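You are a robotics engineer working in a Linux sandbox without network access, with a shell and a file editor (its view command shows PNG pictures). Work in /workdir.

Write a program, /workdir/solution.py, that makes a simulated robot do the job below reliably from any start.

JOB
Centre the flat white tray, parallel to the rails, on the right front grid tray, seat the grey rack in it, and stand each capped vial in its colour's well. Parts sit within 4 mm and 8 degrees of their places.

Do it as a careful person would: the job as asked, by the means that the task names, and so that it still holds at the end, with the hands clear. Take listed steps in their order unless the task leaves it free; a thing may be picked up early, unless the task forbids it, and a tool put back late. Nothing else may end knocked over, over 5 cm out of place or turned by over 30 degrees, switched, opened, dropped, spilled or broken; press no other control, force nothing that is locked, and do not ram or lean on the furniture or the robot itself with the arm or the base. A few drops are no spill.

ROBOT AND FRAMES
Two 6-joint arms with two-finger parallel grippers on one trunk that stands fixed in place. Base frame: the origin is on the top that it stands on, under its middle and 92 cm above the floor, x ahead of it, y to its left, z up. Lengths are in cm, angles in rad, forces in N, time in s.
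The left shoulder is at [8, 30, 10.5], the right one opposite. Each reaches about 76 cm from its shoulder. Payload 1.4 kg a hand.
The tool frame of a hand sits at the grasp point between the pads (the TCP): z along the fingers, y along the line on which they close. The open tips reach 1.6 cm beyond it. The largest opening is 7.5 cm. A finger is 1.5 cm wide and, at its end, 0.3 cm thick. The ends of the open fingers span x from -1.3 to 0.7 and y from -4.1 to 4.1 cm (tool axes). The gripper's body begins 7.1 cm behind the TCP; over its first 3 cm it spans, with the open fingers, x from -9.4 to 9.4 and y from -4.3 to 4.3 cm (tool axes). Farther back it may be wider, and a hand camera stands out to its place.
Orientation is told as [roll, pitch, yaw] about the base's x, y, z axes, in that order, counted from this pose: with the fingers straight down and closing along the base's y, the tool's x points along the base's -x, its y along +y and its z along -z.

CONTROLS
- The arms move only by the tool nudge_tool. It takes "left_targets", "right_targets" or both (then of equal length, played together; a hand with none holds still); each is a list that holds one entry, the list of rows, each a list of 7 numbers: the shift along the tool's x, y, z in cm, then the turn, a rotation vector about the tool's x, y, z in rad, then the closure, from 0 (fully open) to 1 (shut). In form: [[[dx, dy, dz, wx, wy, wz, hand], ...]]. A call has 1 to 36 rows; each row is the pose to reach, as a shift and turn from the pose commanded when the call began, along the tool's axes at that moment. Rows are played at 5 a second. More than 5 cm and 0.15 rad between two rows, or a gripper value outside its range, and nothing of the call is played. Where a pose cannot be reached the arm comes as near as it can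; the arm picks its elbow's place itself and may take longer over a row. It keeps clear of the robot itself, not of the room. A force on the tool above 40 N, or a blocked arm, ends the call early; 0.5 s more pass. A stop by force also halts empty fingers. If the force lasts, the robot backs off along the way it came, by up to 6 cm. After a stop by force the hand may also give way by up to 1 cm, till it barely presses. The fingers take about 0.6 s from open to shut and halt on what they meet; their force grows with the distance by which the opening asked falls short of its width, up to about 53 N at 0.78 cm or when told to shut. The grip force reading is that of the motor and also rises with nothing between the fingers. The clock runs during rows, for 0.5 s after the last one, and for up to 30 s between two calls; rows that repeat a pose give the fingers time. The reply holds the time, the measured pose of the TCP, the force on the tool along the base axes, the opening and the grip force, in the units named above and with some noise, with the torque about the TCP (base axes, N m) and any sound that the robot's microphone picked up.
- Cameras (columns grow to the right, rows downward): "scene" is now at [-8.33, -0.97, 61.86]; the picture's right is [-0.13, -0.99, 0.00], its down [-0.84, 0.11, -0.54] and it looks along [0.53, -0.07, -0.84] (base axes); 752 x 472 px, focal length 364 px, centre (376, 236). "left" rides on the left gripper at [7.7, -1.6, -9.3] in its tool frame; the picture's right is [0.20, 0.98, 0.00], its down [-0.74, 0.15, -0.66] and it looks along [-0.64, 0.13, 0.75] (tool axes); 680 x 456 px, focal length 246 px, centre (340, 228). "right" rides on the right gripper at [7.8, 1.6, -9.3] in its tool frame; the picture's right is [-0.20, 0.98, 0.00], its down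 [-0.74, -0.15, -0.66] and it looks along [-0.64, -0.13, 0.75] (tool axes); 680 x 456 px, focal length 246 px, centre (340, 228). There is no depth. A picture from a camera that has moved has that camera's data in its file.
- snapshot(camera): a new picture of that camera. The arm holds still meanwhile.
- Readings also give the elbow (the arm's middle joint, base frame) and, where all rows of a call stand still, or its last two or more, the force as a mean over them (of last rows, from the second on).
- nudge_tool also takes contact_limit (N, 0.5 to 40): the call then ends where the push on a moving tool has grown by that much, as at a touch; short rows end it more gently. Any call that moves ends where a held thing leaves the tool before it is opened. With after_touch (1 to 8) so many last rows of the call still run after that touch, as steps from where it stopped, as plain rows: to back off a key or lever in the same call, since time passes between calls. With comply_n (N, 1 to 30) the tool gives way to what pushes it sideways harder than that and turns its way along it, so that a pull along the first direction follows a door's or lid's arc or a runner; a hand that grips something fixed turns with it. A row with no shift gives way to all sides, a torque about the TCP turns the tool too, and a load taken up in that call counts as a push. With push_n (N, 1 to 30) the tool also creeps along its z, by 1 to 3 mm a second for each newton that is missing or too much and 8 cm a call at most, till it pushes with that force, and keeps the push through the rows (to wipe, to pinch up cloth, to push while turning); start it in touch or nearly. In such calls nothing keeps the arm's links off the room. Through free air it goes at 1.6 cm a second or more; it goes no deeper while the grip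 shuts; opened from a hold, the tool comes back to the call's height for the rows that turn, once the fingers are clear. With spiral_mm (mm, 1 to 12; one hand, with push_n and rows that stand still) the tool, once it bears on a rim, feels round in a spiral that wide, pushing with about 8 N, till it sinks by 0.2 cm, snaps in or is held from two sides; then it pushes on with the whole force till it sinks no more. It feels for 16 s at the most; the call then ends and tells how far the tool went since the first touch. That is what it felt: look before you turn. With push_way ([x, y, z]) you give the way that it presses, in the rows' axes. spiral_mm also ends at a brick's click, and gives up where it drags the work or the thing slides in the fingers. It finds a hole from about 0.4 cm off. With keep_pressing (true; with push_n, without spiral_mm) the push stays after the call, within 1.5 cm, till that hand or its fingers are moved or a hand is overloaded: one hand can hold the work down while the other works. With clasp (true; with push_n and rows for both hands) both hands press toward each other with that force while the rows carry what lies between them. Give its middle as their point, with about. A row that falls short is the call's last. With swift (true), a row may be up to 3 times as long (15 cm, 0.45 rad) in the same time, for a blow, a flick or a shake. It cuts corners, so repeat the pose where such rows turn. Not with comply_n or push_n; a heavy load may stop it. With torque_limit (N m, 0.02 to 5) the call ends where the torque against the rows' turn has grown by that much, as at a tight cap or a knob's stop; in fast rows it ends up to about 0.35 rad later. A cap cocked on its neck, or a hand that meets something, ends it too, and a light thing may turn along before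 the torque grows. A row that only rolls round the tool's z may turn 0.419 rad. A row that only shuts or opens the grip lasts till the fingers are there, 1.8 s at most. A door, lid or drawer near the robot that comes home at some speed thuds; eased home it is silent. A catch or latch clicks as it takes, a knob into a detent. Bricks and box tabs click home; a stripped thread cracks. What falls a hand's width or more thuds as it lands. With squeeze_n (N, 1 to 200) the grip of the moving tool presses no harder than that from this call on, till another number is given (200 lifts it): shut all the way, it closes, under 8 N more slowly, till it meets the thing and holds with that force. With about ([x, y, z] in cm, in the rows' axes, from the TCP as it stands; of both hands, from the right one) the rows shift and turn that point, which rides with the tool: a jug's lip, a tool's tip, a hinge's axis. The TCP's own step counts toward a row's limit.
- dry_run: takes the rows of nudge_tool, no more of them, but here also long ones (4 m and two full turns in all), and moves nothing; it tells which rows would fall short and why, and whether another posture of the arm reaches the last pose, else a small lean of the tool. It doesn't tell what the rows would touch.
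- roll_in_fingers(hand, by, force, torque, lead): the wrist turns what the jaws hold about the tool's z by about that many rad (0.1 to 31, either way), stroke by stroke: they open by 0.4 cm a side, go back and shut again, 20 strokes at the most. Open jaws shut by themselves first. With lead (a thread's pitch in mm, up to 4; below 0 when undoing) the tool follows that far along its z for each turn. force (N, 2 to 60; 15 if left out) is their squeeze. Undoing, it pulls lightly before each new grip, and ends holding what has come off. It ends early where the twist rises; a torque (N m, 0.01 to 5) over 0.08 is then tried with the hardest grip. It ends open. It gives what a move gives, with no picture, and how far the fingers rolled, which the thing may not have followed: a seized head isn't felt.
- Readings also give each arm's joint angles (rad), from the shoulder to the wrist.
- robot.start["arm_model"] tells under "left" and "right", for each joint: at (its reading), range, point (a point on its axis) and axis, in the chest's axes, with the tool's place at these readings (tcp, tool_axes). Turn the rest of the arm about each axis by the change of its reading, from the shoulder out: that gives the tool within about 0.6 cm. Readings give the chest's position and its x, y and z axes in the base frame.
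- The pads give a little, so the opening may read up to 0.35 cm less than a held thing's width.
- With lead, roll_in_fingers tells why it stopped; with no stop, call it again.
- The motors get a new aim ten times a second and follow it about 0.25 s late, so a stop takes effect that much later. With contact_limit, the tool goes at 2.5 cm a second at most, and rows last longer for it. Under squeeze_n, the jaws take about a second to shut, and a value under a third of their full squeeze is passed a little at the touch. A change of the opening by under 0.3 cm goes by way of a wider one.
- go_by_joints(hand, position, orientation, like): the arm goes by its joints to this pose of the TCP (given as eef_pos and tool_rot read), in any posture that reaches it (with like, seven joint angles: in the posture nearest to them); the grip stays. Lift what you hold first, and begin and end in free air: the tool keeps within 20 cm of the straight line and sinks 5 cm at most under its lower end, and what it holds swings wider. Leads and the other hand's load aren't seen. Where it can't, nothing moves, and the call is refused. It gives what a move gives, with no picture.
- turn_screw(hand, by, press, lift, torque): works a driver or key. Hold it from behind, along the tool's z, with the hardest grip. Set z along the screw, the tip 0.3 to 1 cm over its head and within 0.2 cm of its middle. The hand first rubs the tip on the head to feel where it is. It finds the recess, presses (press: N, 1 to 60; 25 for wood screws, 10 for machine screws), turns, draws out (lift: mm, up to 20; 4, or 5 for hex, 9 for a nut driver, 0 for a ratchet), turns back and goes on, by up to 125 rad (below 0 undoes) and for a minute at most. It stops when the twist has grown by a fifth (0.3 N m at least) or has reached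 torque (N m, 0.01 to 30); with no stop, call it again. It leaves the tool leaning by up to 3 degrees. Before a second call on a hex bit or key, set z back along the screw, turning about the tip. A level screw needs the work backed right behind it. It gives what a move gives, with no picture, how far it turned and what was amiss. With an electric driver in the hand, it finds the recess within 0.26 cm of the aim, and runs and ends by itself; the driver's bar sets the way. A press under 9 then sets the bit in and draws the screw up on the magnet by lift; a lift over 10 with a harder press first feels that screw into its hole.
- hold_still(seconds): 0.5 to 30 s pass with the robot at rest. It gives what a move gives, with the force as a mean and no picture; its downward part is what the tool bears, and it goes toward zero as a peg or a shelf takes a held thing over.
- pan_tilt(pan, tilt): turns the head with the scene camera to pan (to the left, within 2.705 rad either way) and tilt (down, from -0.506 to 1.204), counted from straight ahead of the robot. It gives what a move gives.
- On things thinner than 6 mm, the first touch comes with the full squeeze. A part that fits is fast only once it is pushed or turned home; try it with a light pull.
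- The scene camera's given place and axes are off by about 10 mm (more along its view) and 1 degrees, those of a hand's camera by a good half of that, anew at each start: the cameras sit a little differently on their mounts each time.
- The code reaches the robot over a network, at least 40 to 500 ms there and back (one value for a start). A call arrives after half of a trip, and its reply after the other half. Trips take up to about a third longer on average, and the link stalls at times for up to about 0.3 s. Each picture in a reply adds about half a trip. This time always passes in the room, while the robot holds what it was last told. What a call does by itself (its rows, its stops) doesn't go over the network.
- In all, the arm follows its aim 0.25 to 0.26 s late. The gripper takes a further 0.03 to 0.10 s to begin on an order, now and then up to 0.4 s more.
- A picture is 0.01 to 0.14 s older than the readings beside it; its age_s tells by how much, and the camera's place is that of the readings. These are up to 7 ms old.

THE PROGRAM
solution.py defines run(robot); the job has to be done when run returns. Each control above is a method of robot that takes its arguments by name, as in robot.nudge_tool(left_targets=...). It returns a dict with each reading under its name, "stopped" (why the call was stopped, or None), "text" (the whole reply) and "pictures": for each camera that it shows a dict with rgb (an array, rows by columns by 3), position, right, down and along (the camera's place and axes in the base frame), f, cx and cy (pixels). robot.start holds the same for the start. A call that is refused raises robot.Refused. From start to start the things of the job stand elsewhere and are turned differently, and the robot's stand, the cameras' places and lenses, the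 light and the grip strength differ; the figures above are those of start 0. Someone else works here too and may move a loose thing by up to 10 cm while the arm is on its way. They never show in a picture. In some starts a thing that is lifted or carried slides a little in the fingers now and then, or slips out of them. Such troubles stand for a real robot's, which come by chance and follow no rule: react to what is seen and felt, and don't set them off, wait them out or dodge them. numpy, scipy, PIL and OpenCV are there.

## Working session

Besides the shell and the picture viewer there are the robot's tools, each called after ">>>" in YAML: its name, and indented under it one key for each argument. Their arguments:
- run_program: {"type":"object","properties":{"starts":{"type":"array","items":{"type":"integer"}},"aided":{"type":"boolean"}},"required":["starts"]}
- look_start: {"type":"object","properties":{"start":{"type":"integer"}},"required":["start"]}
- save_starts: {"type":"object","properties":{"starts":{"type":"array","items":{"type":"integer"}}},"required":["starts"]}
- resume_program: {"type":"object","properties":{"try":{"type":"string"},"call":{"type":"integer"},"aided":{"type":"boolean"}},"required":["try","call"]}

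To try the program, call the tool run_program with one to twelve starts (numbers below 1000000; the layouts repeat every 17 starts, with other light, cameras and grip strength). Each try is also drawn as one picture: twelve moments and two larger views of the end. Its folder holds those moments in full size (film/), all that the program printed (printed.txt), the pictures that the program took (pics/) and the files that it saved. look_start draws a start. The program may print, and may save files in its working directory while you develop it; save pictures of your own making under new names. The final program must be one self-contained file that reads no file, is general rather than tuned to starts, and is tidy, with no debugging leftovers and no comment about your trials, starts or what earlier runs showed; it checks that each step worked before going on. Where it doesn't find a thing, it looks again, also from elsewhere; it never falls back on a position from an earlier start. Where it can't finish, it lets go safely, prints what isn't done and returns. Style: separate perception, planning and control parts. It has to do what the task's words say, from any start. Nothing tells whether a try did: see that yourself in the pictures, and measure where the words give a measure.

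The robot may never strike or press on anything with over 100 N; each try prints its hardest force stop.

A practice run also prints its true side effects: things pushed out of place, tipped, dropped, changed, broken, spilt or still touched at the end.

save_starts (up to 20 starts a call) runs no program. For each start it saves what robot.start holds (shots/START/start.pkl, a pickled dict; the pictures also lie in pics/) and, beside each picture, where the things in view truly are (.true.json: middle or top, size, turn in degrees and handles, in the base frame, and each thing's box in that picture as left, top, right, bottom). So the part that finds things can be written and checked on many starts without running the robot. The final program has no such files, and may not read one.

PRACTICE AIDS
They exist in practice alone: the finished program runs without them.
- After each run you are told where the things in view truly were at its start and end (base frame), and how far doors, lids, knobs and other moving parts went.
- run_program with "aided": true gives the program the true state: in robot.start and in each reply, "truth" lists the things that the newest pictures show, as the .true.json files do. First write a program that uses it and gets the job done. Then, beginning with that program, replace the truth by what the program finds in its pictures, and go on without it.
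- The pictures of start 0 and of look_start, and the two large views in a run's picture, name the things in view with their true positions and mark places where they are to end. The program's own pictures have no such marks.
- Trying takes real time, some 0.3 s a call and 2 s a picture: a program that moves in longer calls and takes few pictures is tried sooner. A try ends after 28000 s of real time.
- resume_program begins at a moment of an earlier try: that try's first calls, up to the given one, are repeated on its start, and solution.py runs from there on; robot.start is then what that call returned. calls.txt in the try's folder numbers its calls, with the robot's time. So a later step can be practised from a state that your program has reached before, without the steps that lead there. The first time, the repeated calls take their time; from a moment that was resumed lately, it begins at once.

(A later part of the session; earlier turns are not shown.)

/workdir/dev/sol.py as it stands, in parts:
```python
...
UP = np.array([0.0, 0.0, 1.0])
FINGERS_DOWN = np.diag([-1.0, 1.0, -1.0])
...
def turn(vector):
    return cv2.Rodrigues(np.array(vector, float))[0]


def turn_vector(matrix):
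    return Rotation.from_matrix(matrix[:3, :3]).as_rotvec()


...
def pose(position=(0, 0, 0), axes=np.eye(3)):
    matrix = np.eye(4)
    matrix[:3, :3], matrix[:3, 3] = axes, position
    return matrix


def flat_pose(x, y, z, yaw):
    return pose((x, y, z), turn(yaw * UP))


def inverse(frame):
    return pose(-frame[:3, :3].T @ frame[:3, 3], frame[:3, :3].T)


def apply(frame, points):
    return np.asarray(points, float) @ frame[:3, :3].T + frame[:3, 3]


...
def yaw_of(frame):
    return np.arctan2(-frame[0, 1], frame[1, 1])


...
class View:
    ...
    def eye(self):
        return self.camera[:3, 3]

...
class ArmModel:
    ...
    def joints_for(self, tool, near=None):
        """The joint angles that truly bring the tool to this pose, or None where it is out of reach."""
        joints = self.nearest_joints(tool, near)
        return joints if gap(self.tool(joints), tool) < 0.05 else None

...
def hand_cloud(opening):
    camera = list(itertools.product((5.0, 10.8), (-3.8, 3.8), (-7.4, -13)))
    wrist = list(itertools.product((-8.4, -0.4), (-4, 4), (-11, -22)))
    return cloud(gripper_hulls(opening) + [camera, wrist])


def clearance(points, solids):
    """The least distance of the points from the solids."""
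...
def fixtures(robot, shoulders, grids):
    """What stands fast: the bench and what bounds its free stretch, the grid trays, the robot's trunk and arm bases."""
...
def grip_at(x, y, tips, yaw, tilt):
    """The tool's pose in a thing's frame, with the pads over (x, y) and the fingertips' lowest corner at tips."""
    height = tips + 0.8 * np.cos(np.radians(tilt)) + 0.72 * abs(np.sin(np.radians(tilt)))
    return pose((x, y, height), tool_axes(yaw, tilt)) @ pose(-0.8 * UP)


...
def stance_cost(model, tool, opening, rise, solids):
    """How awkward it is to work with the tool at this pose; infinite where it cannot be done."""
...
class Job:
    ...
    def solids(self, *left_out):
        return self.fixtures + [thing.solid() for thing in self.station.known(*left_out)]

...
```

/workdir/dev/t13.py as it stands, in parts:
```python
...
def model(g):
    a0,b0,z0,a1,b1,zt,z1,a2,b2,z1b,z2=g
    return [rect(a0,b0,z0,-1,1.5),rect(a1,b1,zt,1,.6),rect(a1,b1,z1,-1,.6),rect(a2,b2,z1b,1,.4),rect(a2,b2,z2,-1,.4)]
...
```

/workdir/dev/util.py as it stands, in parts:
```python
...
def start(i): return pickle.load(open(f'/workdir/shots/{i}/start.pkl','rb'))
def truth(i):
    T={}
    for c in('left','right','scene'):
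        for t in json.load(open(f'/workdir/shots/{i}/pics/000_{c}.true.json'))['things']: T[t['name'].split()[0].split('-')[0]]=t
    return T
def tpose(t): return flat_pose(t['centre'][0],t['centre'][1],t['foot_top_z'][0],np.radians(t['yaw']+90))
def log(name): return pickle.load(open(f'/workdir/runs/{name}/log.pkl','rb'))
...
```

View /workdir/pics/a.png

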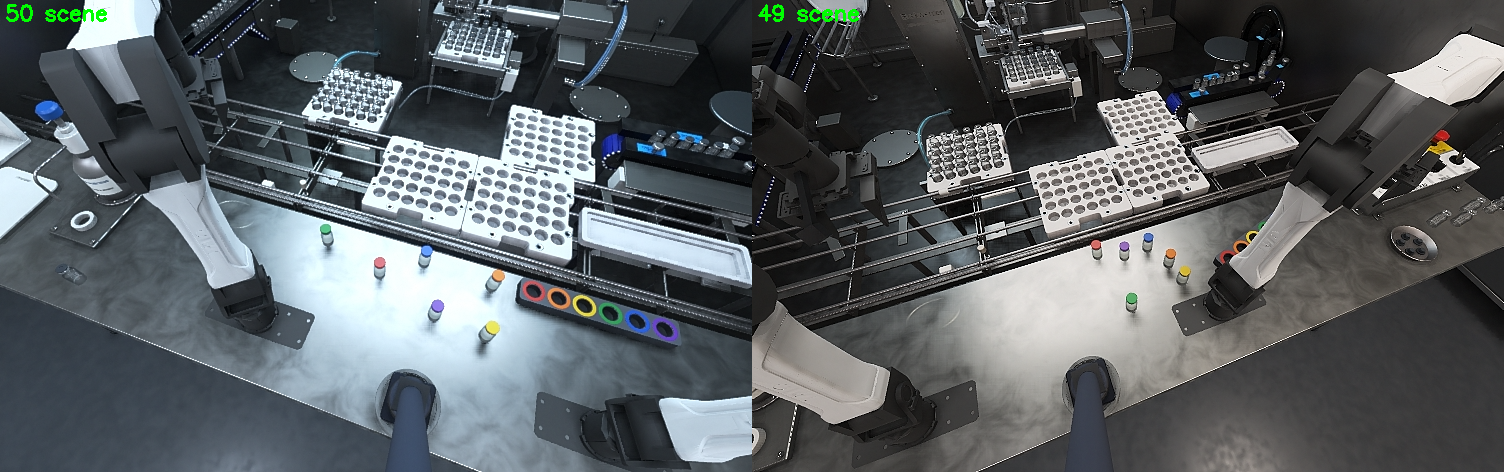

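```bash
cd /workdir/dev; cat > off.py <<'EOF'
from util import *
class Dummy:
    class Refused(Exception): pass
    def __init__(s,i): s.start=start(i)
def job_for(i):
    j=Job(Dummy(i)); T=truth(i); 
    if 'central' not in T: T['central']=dict(T['left']); T['central']['centre']=list(np.array(T['left']['centre'])-(0,22.2,0))
    G=pose([*T['central']['centre'][:2],0]); R=inverse(G)
    j.station.grids=[np.eye(4),pose((0,22.2,0)),pose((25,-5.3,0))]
    j.fixtures=fixtures(R,[a.model.points[0] for a in j.arms],j.station.grids)
    for a in j.arms: a.model.robot=R; a.may_take=lambda q:True
    j.park=lambda *a:None; j.working_arms=list(j.arms)
    for t in j.station.things:
        k={'white':'flat'}.get(t.name.split()[0],t.name.split()[0])
        if k in T: t.pose=R@tpose(T[k]) if k in('flat','grey') else pose(apply(R,tpose(T[k])[:3,3]))
    return j
def desc(T): y = yaw_of(T); return "%d/%d" % (round(np.degrees(y)), round(np.degrees(turn_vector(FINGERS_DOWN @ turn(-y * UP) @ T[:3, :3])[1])))
EOF
cat > t29.py <<'EOF'
from off import *
st,calls=log('018_start23'); print([c[0] for c in calls[212:222]], [c[0] for c in calls[306:]])
j=job_for(23); v=j.station.vials[2]; S=j.solids(*j.station.things)
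print(j.left.model.lowest,j.left.model.highest)
for arm in j.arms:
  for tilt in range(-60,61,10):
   for tips in (2.05,3):
    g=grip_at(0,0,tips,0,tilt); out=[]
    for yaw in range(0,360,15):
        T=v.pose@flat_pose(0,0,0,np.radians(yaw))@g
        c=stance_cost(arm.model,T,4.4,3.8,S)
        if c<np.inf: out.append((yaw,round(float(c),1)))
        elif arm.model.joints_for(T) is not None: out.append((yaw,'r%.1f'%clearance(apply(T,hand_cloud(4.4)),S)))
    if out: print(arm.hand,tilt,tips,out)
EOF
python3 t29.py
```

```text
['nudge_tool', 'nudge_tool', 'nudge_tool', 'nudge_tool', 'nudge_tool', 'snapshot', 'nudge_tool', 'nudge_tool', 'dry_run', 'dry_run'] ['nudge_tool', 'nudge_tool', 'nudge_tool', 'nudge_tool', 'snapshot', 'nudge_tool']
[-2.55 -1.5   0.55 -1.5   0.47 -2.02] [2.98 2.02 2.7  1.5  2.67 2.02]
left -60 2.05 [(210, 'r0.0'), (225, 'r0.0'), (240, 'r0.0'), (255, 'r0.0'), (270, 'r0.0'), (285, 'r0.0'), (300, 'r0.0'), (315, 'r0.0'), (330, 'r0.0'), (345, 'r0.0')]
left -60 3 [(210, 'r0.0'), (225, 'r0.0'), (240, 'r0.0'), (255, 'r0.0'), (270, 'r0.0'), (285, 'r0.0'), (300, 'r0.0'), (315, 'r0.0'), (330, 'r0.0'), (345, 'r0.0')]
left -50 2.05 [(210, 'r0.1'), (225, 'r0.1'), (240, 'r0.1'), (255, 'r0.1'), (270, 'r0.1'), (285, 'r0.1'), (300, 'r0.0'), (315, 'r0.0'), (330, 'r0.0'), (345, 'r0.0')]
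left -50 3 [(225, 0.6), (240, 0.6), (255, 0.6), (270, 0.6), (285, 2.0), (300, 'r0.1'), (315, 'r0.0'), (330, 'r0.0'), (345, 'r0.0')]
left -40 2.05 [(225, 0.9), (240, 0.0), (255, 1.0), (270, 'r0.2'), (285, 'r0.0'), (300, 'r0.0'), (315, 'r0.0'), (330, 'r0.0')]
left -40 3 [(225, 1.4), (240, 0.0), (255, 0.1), (270, 2.7), (285, 'r0.2'), (300, 'r0.0'), (315, 'r0.0'), (330, 'r0.0')]
left -30 2.05 [(240, 'r0.0'), (255, 'r0.0'), (270, 'r0.0'), (285, 'r0.0'), (300, 'r0.0'), (315, 'r0.0')]
left -30 3 [(240, 'r0.5'), (255, 'r0.0'), (270, 'r0.0'), (285, 'r0.0'), (300, 'r0.0'), (315, 'r0.0')]
left 30 2.05 [(30, 'r1.3'), (165, 'r0.0')]
left 30 3 [(165, 'r0.0')]
left 40 2.05 [(30, 'r2.1'), (165, 'r0.0')]
left 40 3 [(30, 'r3.0'), (165, 'r0.0')]
left 50 2.05 [(30, 2.8), (165, 'r0.0')]
left 50 3 [(30, 1.3), (165, 'r0.0')]
left 60 2.05 [(30, 'r0.0'), (165, 'r0.0')]
left 60 3 [(30, 'r0.0'), (165, 'r0.0')]
right -40 2.05 [(90, 'r0.0'), (345, 'r0.0')]
right -40 3 [(0, 'r0.0'), (75, 'r0.0'), (90, 'r0.0'), (345, 'r0.0')]
right -30 2.05 [(75, 'r0.0'), (90, 'r0.0'), (105, 'r0.0'), (315, 'r0.0'), (330, 'r0.0'), (345, 'r0.0')]
right -30 3 [(0, 'r0.0'), (15, 'r0.0'), (30, 'r0.0'), (45, 'r0.0'), (60, 'r0.0'), (75, 'r0.0'), (90, 'r0.0'), (105, 'r0.0'), (315, 'r0.0'), (330, 'r0.0'), (345, 'r0.0')]
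right -20 2.05 [(0, 'r0.0'), (15, 'r0.0'), (30, 'r0.0'), (45, 'r0.0'), (60, 'r0.0'), (75, 'r0.0'), (90, 'r0.0'), (105, 'r0.0'), (120, 'r0.0'), (135, 'r0.0'), (300, 'r0.0'), (315, 'r0.0'), (330, 'r0.0'), (345, 'r0.0')]
right -20 3 [(0, 'r0.0'), (15, 'r0.0'), (30, 'r0.0'), (45, 'r0.0'), (60, 'r0.0'), (75, 'r0.0'), (90, 'r0.0'), (105, 'r0.0'), (120, 'r0.0'), (135, 'r0.0'), (300, 'r0.0'), (315, 'r0.0'), (330, 'r0.0'), (345, 'r0.0')]
right -10 2.05 [(0, 'r0.0'), (15, 'r0.0'), (30, 'r0.0'), (45, 'r0.0'), (60, 'r0.0'), (75, 'r0.0'), (90, 'r0.0'), (105, 'r0.0'), (120, 'r0.0'), (135, 'r0.0'), (150, 'r0.0'), (270, 'r0.0'), (285, 'r0.0'), (300, 'r0.0'), (315, 'r0.0'), (330, 'r0.0'), (345, 'r0.0')]
right -10 3 [(0, 'r0.0'), (15, 'r0.0'), (30, 'r0.0'), (45, 'r0.0'), (60, 'r0.0'), (75, 'r0.0'), (90, 'r0.0'), (105, 'r0.0'), (120, 'r0.0'), (135, 'r0.0'), (150, 'r0.0'), (270, 'r0.0'), (285, 'r0.0'), (300, 'r0.0'), (315, 'r0.0'), (330, 'r0.0'), (345, 'r0.0')]
right 0 2.05 [(0, 'r0.0'), (15, 'r0.0'), (30, 'r0.0'), (45, 'r0.0'), (60, 'r0.0'), (75, 'r0.0'), (90, 'r0.0'), (105, 'r0.0'), (120, 'r0.0'), (135, 'r0.0'), (150, 'r0.0'), (165, 'r0.0'), (255, 'r0.0'), (270, 'r0.0'), (285, 'r0.0'), (300, 'r0.0'), (315, 'r0.0'), (330, 'r0.0'), (345, 'r0.0')]
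right 0 3 [(0, 'r0.0'), (15, 'r0.0'), (30, 'r0.0'), (45, 'r0.0'), (60, 'r0.0'), (75, 'r0.0'), (90, 'r0.0'), (105, 'r0.0'), (120, 'r0.0'), (135, 'r0.0'), (150, 'r0.0'), (165, 'r0.0'), (255, 'r0.0'), (270, 'r0.0'), (285, 'r0.0'), (300, 'r0.0'), (315, 'r0.0'), (330, 'r0.0'), (345, 'r0.0')]
right 10 2.05 [(0, 'r0.0'), (15, 'r0.0'), (30, 'r0.0'), (45, 'r0.0'), (60, 'r0.0'), (75, 'r0.0'), (90, 'r0.0'), (105, 'r0.0'), (120, 'r0.0'), (135, 'r0.0'), (150, 'r0.0'), (270, 'r0.0'), (285, 'r0.0'), (300, 'r0.0'), (315, 'r0.0'), (330, 'r0.0'), (345, 'r0.0')]
right 10 3 [(0, 'r0.0'), (15, 'r0.0'), (30, 'r0.0'), (45, 'r0.0'), (60, 'r0.0'), (75, 'r0.0'), (90, 'r0.0'), (105, 'r0.0'), (120, 'r0.0'), (135, 'r0.0'), (150, 'r0.0'), (165, 'r0.0'), (180, 'r0.0'), (240, 'r0.0'), (255, 'r0.0'), (270, 'r0.0'), (285, 'r0.0'), (300, 'r0.0'), (315, 'r0.0'), (330, 'r0.0'), (345, 'r0.0')]
right 20 2.05 [(0, 'r0.0'), (15, 'r0.0'), (30, 'r0.0'), (45, 'r0.0'), (60, 'r0.0'), (75, 'r0.0'), (90, 'r0.0'), (105, 3.5), (120, 'r0.0'), (135, 'r0.0'), (150, 'r0.0'), (285, 'r0.0'), (300, 'r0.0'), (315, 3.9), (330, 'r0.0'), (345, 'r0.0')]
right 20 3 [(0, 'r0.2'), (15, 4.1), (30, 2.5), (45, 2.6), (60, 'r0.2'), (75, 'r0.0'), (90, 'r0.0'), (105, 3.5), (120, 'r0.0'), (135, 'r0.0'), (150, 'r0.0'), (270, 'r0.0'), (285, 'r0.0'), (300, 'r0.0'), (315, 3.9), (330, 'r0.0'), (345, 'r0.0')]
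right 30 2.05 [(0, 3.3), (15, 0.8), (30, 0.3), (45, 0.7), (60, 2.5), (75, 3.4), (90, 'r0.3'), (105, 3.3), (120, 4.7), (135, 'r0.0'), (150, 'r0.0'), (285, 'r0.0'), (300, 'r0.0'), (315, 2.4), (330, 'r0.3'), (345, 3.4)]
right 30 3 [(0, 0.3), (15, 0.2), (30, 0.2), (45, 0.2), (60, 0.2), (75, 0.9), (90, 1.4), (105, 2.0), (120, 4.7), (135, 'r0.0'), (150, 'r0.0'), (270, 'r0.0'), (285, 'r0.0'), (300, 'r0.0'), (315, 1.9), (330, 1.6), (345, 1.1)]
right 40 2.05 [(0, 0.2), (15, 0.3), (30, 0.3), (45, 0.3), (60, 0.3), (75, 0.2), (90, 0.3), (105, 0.9), (120, 1.5), (135, 'r0.0'), (150, 'r0.0'), (285, 'r0.0'), (300, 3.2), (315, 1.2), (330, 0.5), (345, 0.2)]
right 40 3 [(0, 0.4), (15, 'r3.0'), (30, 'r3.0'), (45, 'r3.0'), (60, 0.4), (75, 0.3), (90, 0.3), (105, 0.3), (120, 1.1), (135, 'r0.0'), (150, 'r0.0'), (270, 'r0.0'), (285, 'r0.0'), (300, 3.2), (315, 0.4), (330, 0.3), (345, 0.3)]
right 50 2.05 [(0, 'r0.7'), (15, 'r0.7'), (30, 'r0.7'), (45, 'r0.7'), (60, 'r0.7'), (75, 2.1), (90, 2.0), (105, 2.0), (120, 2.1), (135, 'r0.0'), (150, 'r0.0'), (270, 'r0.0'), (285, 'r0.0'), (300, 2.2), (315, 2.0), (330, 2.0), (345, 2.1)]
right 50 3 [(0, 'r1.7'), (15, 'r1.7'), (30, 'r1.7'), (45, 'r1.7'), (60, 'r1.7'), (75, 'r1.7'), (90, 'r1.7'), (105, 0.3), (120, 0.4), (135, 'r0.0'), (150, 'r0.0'), (270, 'r0.0'), (285, 'r0.0'), (300, 0.7), (315, 0.3), (330, 0.4), (345, 'r1.7')]
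right 60 2.05 [(0, 'r0.0'), (15, 'r0.0'), (30, 'r0.0'), (45, 'r0.0'), (60, 'r0.0'), (75, 'r0.0'), (90, 'r0.0'), (105, 'r0.0'), (120, 'r0.0'), (135, 'r0.0'), (150, 'r0.0'), (270, 'r0.0'), (285, 'r0.0'), (300, 'r0.0'), (315, 'r0.0'), (330, 'r0.0'), (345, 'r0.0')]
right 60 3 [(0, 'r0.0'), (15, 'r0.0'), (30, 'r0.0'), (45, 'r0.0'), (60, 'r0.0'), (75, 'r0.0'), (90, 'r0.0'), (105, 'r0.0'), (120, 'r0.0'), (135, 'r0.0'), (150, 'r0.0'), (165, 'r0.0'), (270, 'r0.0'), (285, 'r0.0'), (300, 'r0.0'), (315, 'r0.0'), (330, 'r0.0'), (345, 'r0.0')]
```

```bash
cd /workdir/runs; for r in 018_start17 018_start22 018_start23 018_start26 018_start29; do echo $r; grep -B1 "judge [wg][hr][ie][ty]" $r/trace.txt | grep -v "^--" | paste - - | sed -E 's/ +/ /g; s/\([0-9]+, [0-9.]+\) T/T/; s/locate True//; s/judge [a-z]+ [a-z]+//' | cut -c1-150; done; awk '$1>=100 && $1<=125' 018_start26/trace.txt | cut -c1-150
```

```text
018_start17
82  white [ 0.17 0.03 2.75 0.03 -0.52 0.1 ] (347, 0.97) T [0.2 0.1] z3.7 f2.8 y0 t0	82  True
116  white [ 0.12 0.02 2.8 -0. -0.53 0.06] (105, 0.91) T [0.2 0.1] z3.7 f2.8 y0 t0	116  True
116  grey [ 0.13 0.1 3.35 0.06 -0.08 0.18] (336, 1.0) T [0.2 0.1] z4.5 f3.3 y0 t0	116  True
330  white [ 0.12 0.02 2.78 -0.02 -0.33 0.05] (98, 0.96) T [0.1 0.1] z3.7 f2.8 y0 t0	330  True
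330  grey [ 0.3 0.05 3.34 0.07 -0.42 -0.19] (216, 1.0) T [0.2 0.1] z4.5 f3.3 y0 t0	330  True
018_start22
84  white [-0.37 -0.47 2.75 0.05 -0.45 0.45] (347, 0.97) T [-0.3 -0.4] z3.7 f2.8 y0 t0	84  False
122  white [ 0.44 0.17 2.74 0.02 -0.4 0.15] (340, 0.96) T [0.4 0.2] z3.7 f2.8 y0 t0	122  False
158  white [-0.01 0.13 2.75 -0.02 -0.45 0.16] (342, 0.96) T [-0.1 0.2] z3.7 f2.8 y0 t0	158  True
190  white [-0.02 0.13 2.78 -0.03 -0.63 0.17] (109, 0.84) T [-0.1 0.2] z3.7 f2.8 y0 t0	190  True
190  grey [ 0.17 0.27 3.35 -0. -0.08 0.3 ] (336, 1.0) T [0.1 0.3] z4.5 f3.3 y0 t0	190  True
381  white [-0.07 0.1 2.81 0.01 -0.41 0.18] (96, 0.92) T [-0.1 0.2] z3.7 f2.8 y0 t0	381  True
381  grey [ 0.06 0.16 3.36 0.01 -0.53 0.11] (223, 1.0) T [0. 0.2] z4.5 f3.3 y0 t0	381  True
018_start23
109  white [ 0.02 0. 2.72 0.06 -0.16 -0.05] (337, 0.96) T [0.1 0.1] z3.7 f2.8 y0 t0	109  True
160  white [-0. 0.07 2.81 -0.06 -0.46 -0.11] (143, 0.86) T [0. 0.1] z3.7 f2.8 y0 t0	160  True
160  grey [-0.08 0.15 3.33 0.01 -0.31 -0.3 ] (336, 1.0) T [-0.2 0.2] z4.5 f3.3 y0 t0	160  True
018_start26
81  white [ 0.12 0.1 2.74 0.07 -0.52 0.14] (344, 0.97) T [0.1 0.2] z3.7 f2.8 y0 t0	81  True
118  white [ 0.08 0.16 2.78 -0.1 -0.5 -0.06] (100, 0.9) T [0.1 0.2] z3.7 f2.8 y0 t0	118  True
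118  grey [ 0.09 -0.1 3.34 0.07 -0.07 0.28] (335, 1.0) T [ 0. -0.1] z4.5 f3.3 y0 t0	118  True
322  white [ 0.04 0.07 2.8 0.02 -0.34 0.11] (95, 0.95) T [0.1 0.2] z3.7 f2.8 y0 t0	322  True
322  grey [-0.01 -0.13 3.35 0.04 -0.45 0.38] (227, 1.0) T [-0.1 -0.1] z4.5 f3.3 y0 t0	322  True
018_start29
98  white [-0.12 -0.14 2.69 0.08 -0.25 0.18] (334, 0.94) T [-0.2 -0.1] z3.7 f2.8 y0 t0	98  True
129  white [-0.12 -0.17 2.76 0.1 -0.7 0.22] (153, 0.9) T [-0.2 -0.1] z3.7 f2.8 y0 t0	129  True
129  grey [-0.16 -0.16 3.31 0.05 -0.44 0.33] (336, 1.0) T [-0.2 -0.1] z4.5 f3.3 y0 t0	129  True
320  white [-0.14 -0.16 2.75 0.04 -0.48 0.2 ] (111, 0.87) T [-0.2 -0.1] z3.7 f2.8 y0 t0	320  True
320  grey [-0.25 -0.21 3.31 0.03 -0.46 0.42] (218, 1.0) T [-0.3 -0.2] z4.5 f3.3 y0 t0	320  True
101   follow_held grey [ 0.36  0.01  6.52 -0.07 -1.27  0.19] (216, 0.72) (217, 0.72) T [0.2 0. ] z7.6 f6.3 y0 t1 
101   carry -90/-40
102   follow_held grey [ 0.36  0.    6.52 -0.08 -1.28  0.19] (226, 0.75) (226, 0.75) T [0.2 0. ] z7.6 f6.3 y0 t1 
102   fit grid False
104   reach 0.15 [0.05 0.   0.01]
105   follow_held grey [ 0.17  0.11  4.45  0.17 -0.68  0.01] (217, 0.72) (217, 0.72) T [0.  0.1] z5.6 f4.2 y0 t1 
105   fit grid False
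108   reach 0.08 [ 0.01 -0.01 -0.  ]
109   lower True [ 0.06 -0.06  0.16] z 6.16 [-1.8, 1.3, -1.9]
112   lower True [ 0.09 -0.09  0.32] z 5.96 [-0.7, 0.6, 1.7]
118   fit grid [-0.04  0.04 -0.01 -0.21 -0.04  0.07]
118   locate True white [ 0.08  0.16  2.78 -0.1  -0.5  -0.06] (100, 0.9) (100, 0.9) T [0.1 0.2] z3.7 f2.8 y0 t0
118   judge white tray True
118   locate True grey [ 0.09 -0.1   3.34  0.07 -0.07  0.28] (335, 1.0) (335, 1.0) T [ 0.  -0.1] z4.5 f3.3 y0 t0
118   judge grey rack True
120 pick left red vial -120/-20 [0.14 0.24] ====
123   locate True red [-27.01  24.72  -0.09   0.1    0.15   0.01] (77, 0.85) (77, 0.85) T [-27.   24.8] z2.6 f0.0 y14 t0
124   reach 0.12 [-0.01  0.02 -0.08]
125   track True red [-26.96  24.65  -0.11   0.2    0.15  -0.  ] (89, 0.95) (89, 0.95) T [-27.   24.8] z2.6 f0.0 y14 t0
```

```bash
cd /workdir/runs; awk '$1>=53 && $1<=122' 018_start22/trace.txt | sed -E 's/ +/ /g; s/\([0-9]+, [0-9.]+\) T/T/' | cut -c1-130; grep -B6 -A8 "lower False" 018_start17/trace.txt | sed -E 's/ +/ /g; s/\([0-9]+, [0-9.]+\) T/T/'
```

```text
53 locate True white [ -0.3 -29.27 0.01 -0.44 -0.15 -0.02] (96, 0.72) T [ -0.3 -29.4] z0.9 f0.0 y0 t0
56 reach 0.12 [ 0.06 -0.02 0.08]
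57 track True white [ -0.28 -29.27 -0.08 -0.43 0.02 0.01] (91, 0.64) T [ -0.3 -29.4] z0.9 f0.0 y0 t0
58 lower True [ 0. -0.05 -0.01] z 2.12 [-0.1, 0.2, 0.1]
59 track True white [ -0.25 -29.27 -0.09 -0.35 0.17 -0.05] (85, 0.61) T [ -0.3 -29.4] z0.9 f0.0 y0 t0
60 grasp 2.1
61 follow_held white [ -0.33 -29.27 -0.11 -0.13 0.59 -0.2 ] (76, 0.54) T [ -0.4 -29.4] z0.9 f0.0 y0 t0 
64 reach 0.3 [-0.16 -0.08 -0.27]
65 follow_held white [ -0.51 -29.36 2.58 -0.22 1.19 -0.21] (77, 0.54) T [ -0.6 -29.6] z3.6 f2.6 y0 t1 
68 follow_held white [-0.24 0.07 5.26 0.3 0.67 -0.05] (78, 0.55) T [-0.3 -0.4] z6.3 f5.3 y0 t0 
68 carry -90/0
69 follow_held white [-0.24 0.07 5.26 0.31 0.67 -0.06] (76, 0.54) T [-0.3 -0.4] z6.3 f5.3 y0 t0 
69 fit grid [ 0.1 0.18 -0. 0.29 0.04 0.03]
70 reach 0.15 [-0.03 0.04 0.34]
71 follow_held white [ 0.08 0.24 3.75 0.48 -0.2 0.41] (81, 0.57) T [ 0.1 -0.3] z4.7 f3.6 y0 t1 
71 fit grid [ 0.07 0.19 0.01 0.26 -0.07 0.17]
75 reach 0.08 [-0.04 0.01 -0.1 ]
76 lower True [-0.23 -0.14 -0.03] z 5.02 [-0.5, 0.2, -2.0]
77 lower True [-0.27 -0.06 0.16] z 4.82 [1.8, 0.2, -2.4]
84 fit grid [-0.05 -0.06 -0.06 -0.07 -0.05 -0.12]
84 locate True white [-0.37 -0.47 2.75 0.05 -0.45 0.45] (347, 0.97) T [-0.3 -0.4] z3.7 f2.8 y0 t0
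84 judge white tray False
86 pick right white tray -90/0 [-3.67 0. ] ====
88 locate True white [-0.38 -0.41 2.66 -0.15 0.15 0.46] (110, 0.79) T [-0.3 -0.4] z3.7 f2.8 y0 t0
90 reach 0.12 [-0.09 0. -0. ]
91 track True white [-0.34 -0.41 2.65 -0.2 0.26 0.25] (96, 0.66) T [-0.3 -0.4] z3.7 f2.8 y0 t0
92 lower True [-0.04 0.04 0.02] z 4.86 [-0.6, -0.9, 0.6]
93 track True white [-0.27 -0.4 2.67 -0.06 0.31 0.2 ] (87, 0.62) T [-0.4 -0.4] z3.7 f2.8 y0 t0
93 fit grid [ 0.12 0.11 -0.02 0.19 -0.04 0.01]
94 grasp 2.12
95 follow_held white [-0.34 -0.39 2.65 -0.03 0.78 0.25] (74, 0.52) T [-0.5 -0.4] z3.7 f2.8 y0 t0 
98 reach 0.3 [-0.04 -0.04 0.16]
99 follow_held white [-0.4 -0.43 5.85 -0.34 0.2 0.29] (85, 0.61) T [-0.5 -0.5] z6.8 f5.9 y0 t0 
102 follow_held white [ 0.01 0.13 5.24 -0.12 0.2 0.18] (89, 0.64) T [-0.1 0. ] z6.3 f5.3 y0 t0 
102 carry -90/0
103 follow_held white [ 0.01 0.13 5.24 -0.14 0.2 0.17] (90, 0.64) T [-0.1 0. ] z6.3 f5.3 y0 t0 
103 fit grid [ 0.05 0.18 -0.02 0.31 -0.04 0.11]
105 reach 0.15 [ 0.09 -0.02 0.03]
106 follow_held white [ 0.15 0.13 3.42 0.38 -0.16 -0.13] (91, 0.65) T [0. 0.] z4.4 f3.4 y0 t1 
106 fit grid [ 0.11 0.2 -0. 0.3 -0.06 0.08]
109 reach 0.08 [-0.05 -0. -0.14]
112 lower True [0.39 0.08 0.18] z 5.0 [2.9, 0.6, 2.1]
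115 lower True [0.37 0.12 0.38] z 4.8 [2.9, 1.3, 3.3]
122 fit grid [-0.09 0.01 -0.05 -0.14 -0.11 0.09]
122 locate True white [ 0.44 0.17 2.74 0.02 -0.4 0.15] (340, 0.96) T [0.4 0.2] z3.7 f2.8 y0 t0
122 judge white tray False
195 track True grey [ 0.11 0.05 3.32 0.19 -0.07 0.19] (173, 1.0) T [0.2 0.1] z4.5 f3.3 y0 t0
197 reach 0.15 [ 0.04 -0. 0.2 ]
198 follow_held yellow [ 0.15 2.31 6.51 0.15 -0.25 -29.81] (48, 0.67) T [0.2 2.3] z9.2 f6.5 y-49 t2 
198 track True grey [ 0.09 0.11 3.28 0.22 -0.15 0.24] (164, 1.0) T [0.2 0.1] z4.5 f3.3 y0 t0
202 reach 0.08 [0.05 0.02 0.14]
203 lower True [ 0.02 0.04 -0.04] z 7.52 [0.3, 0.7, 1.3]
206 lower False [0.04 0.02 0.73] z 6.62 [0.8, -0.3, 7.4]
210 track True grey [ 0.36 0.03 3.28 0.25 -0.13 -0.06] (134, 1.0) T [0.3 0.1] z4.5 f3.3 y0 t0
210 locate True yellow [ 0.36 2.35 4.02 0.2 -0.15 -0.06] (45, 0.83) T [0.2 2.4] z6.7 f4.1 y-49 t0
210 judge yellow vial True
216 pick left green vial 0/0 [0. 0.] ====
218 locate True green [-23.33 35.82 -0.1 -0.07 0.1 -0.05] (67, 0.8) T [-23.4 35.9] z2.6 f0.0 y34 t0
219 reach 0.12 [0.01 0.09 0.01]
220 track True green [-23.2 35.83 -0.18 -0.17 0.08 0. ] (73, 0.85) T [-23.4 35.9] z2.6 f0.0 y34 t0
221 lower True [-0.08 0. 0.01] z 3.47 [-0.8, 0.0, 0.2]
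```

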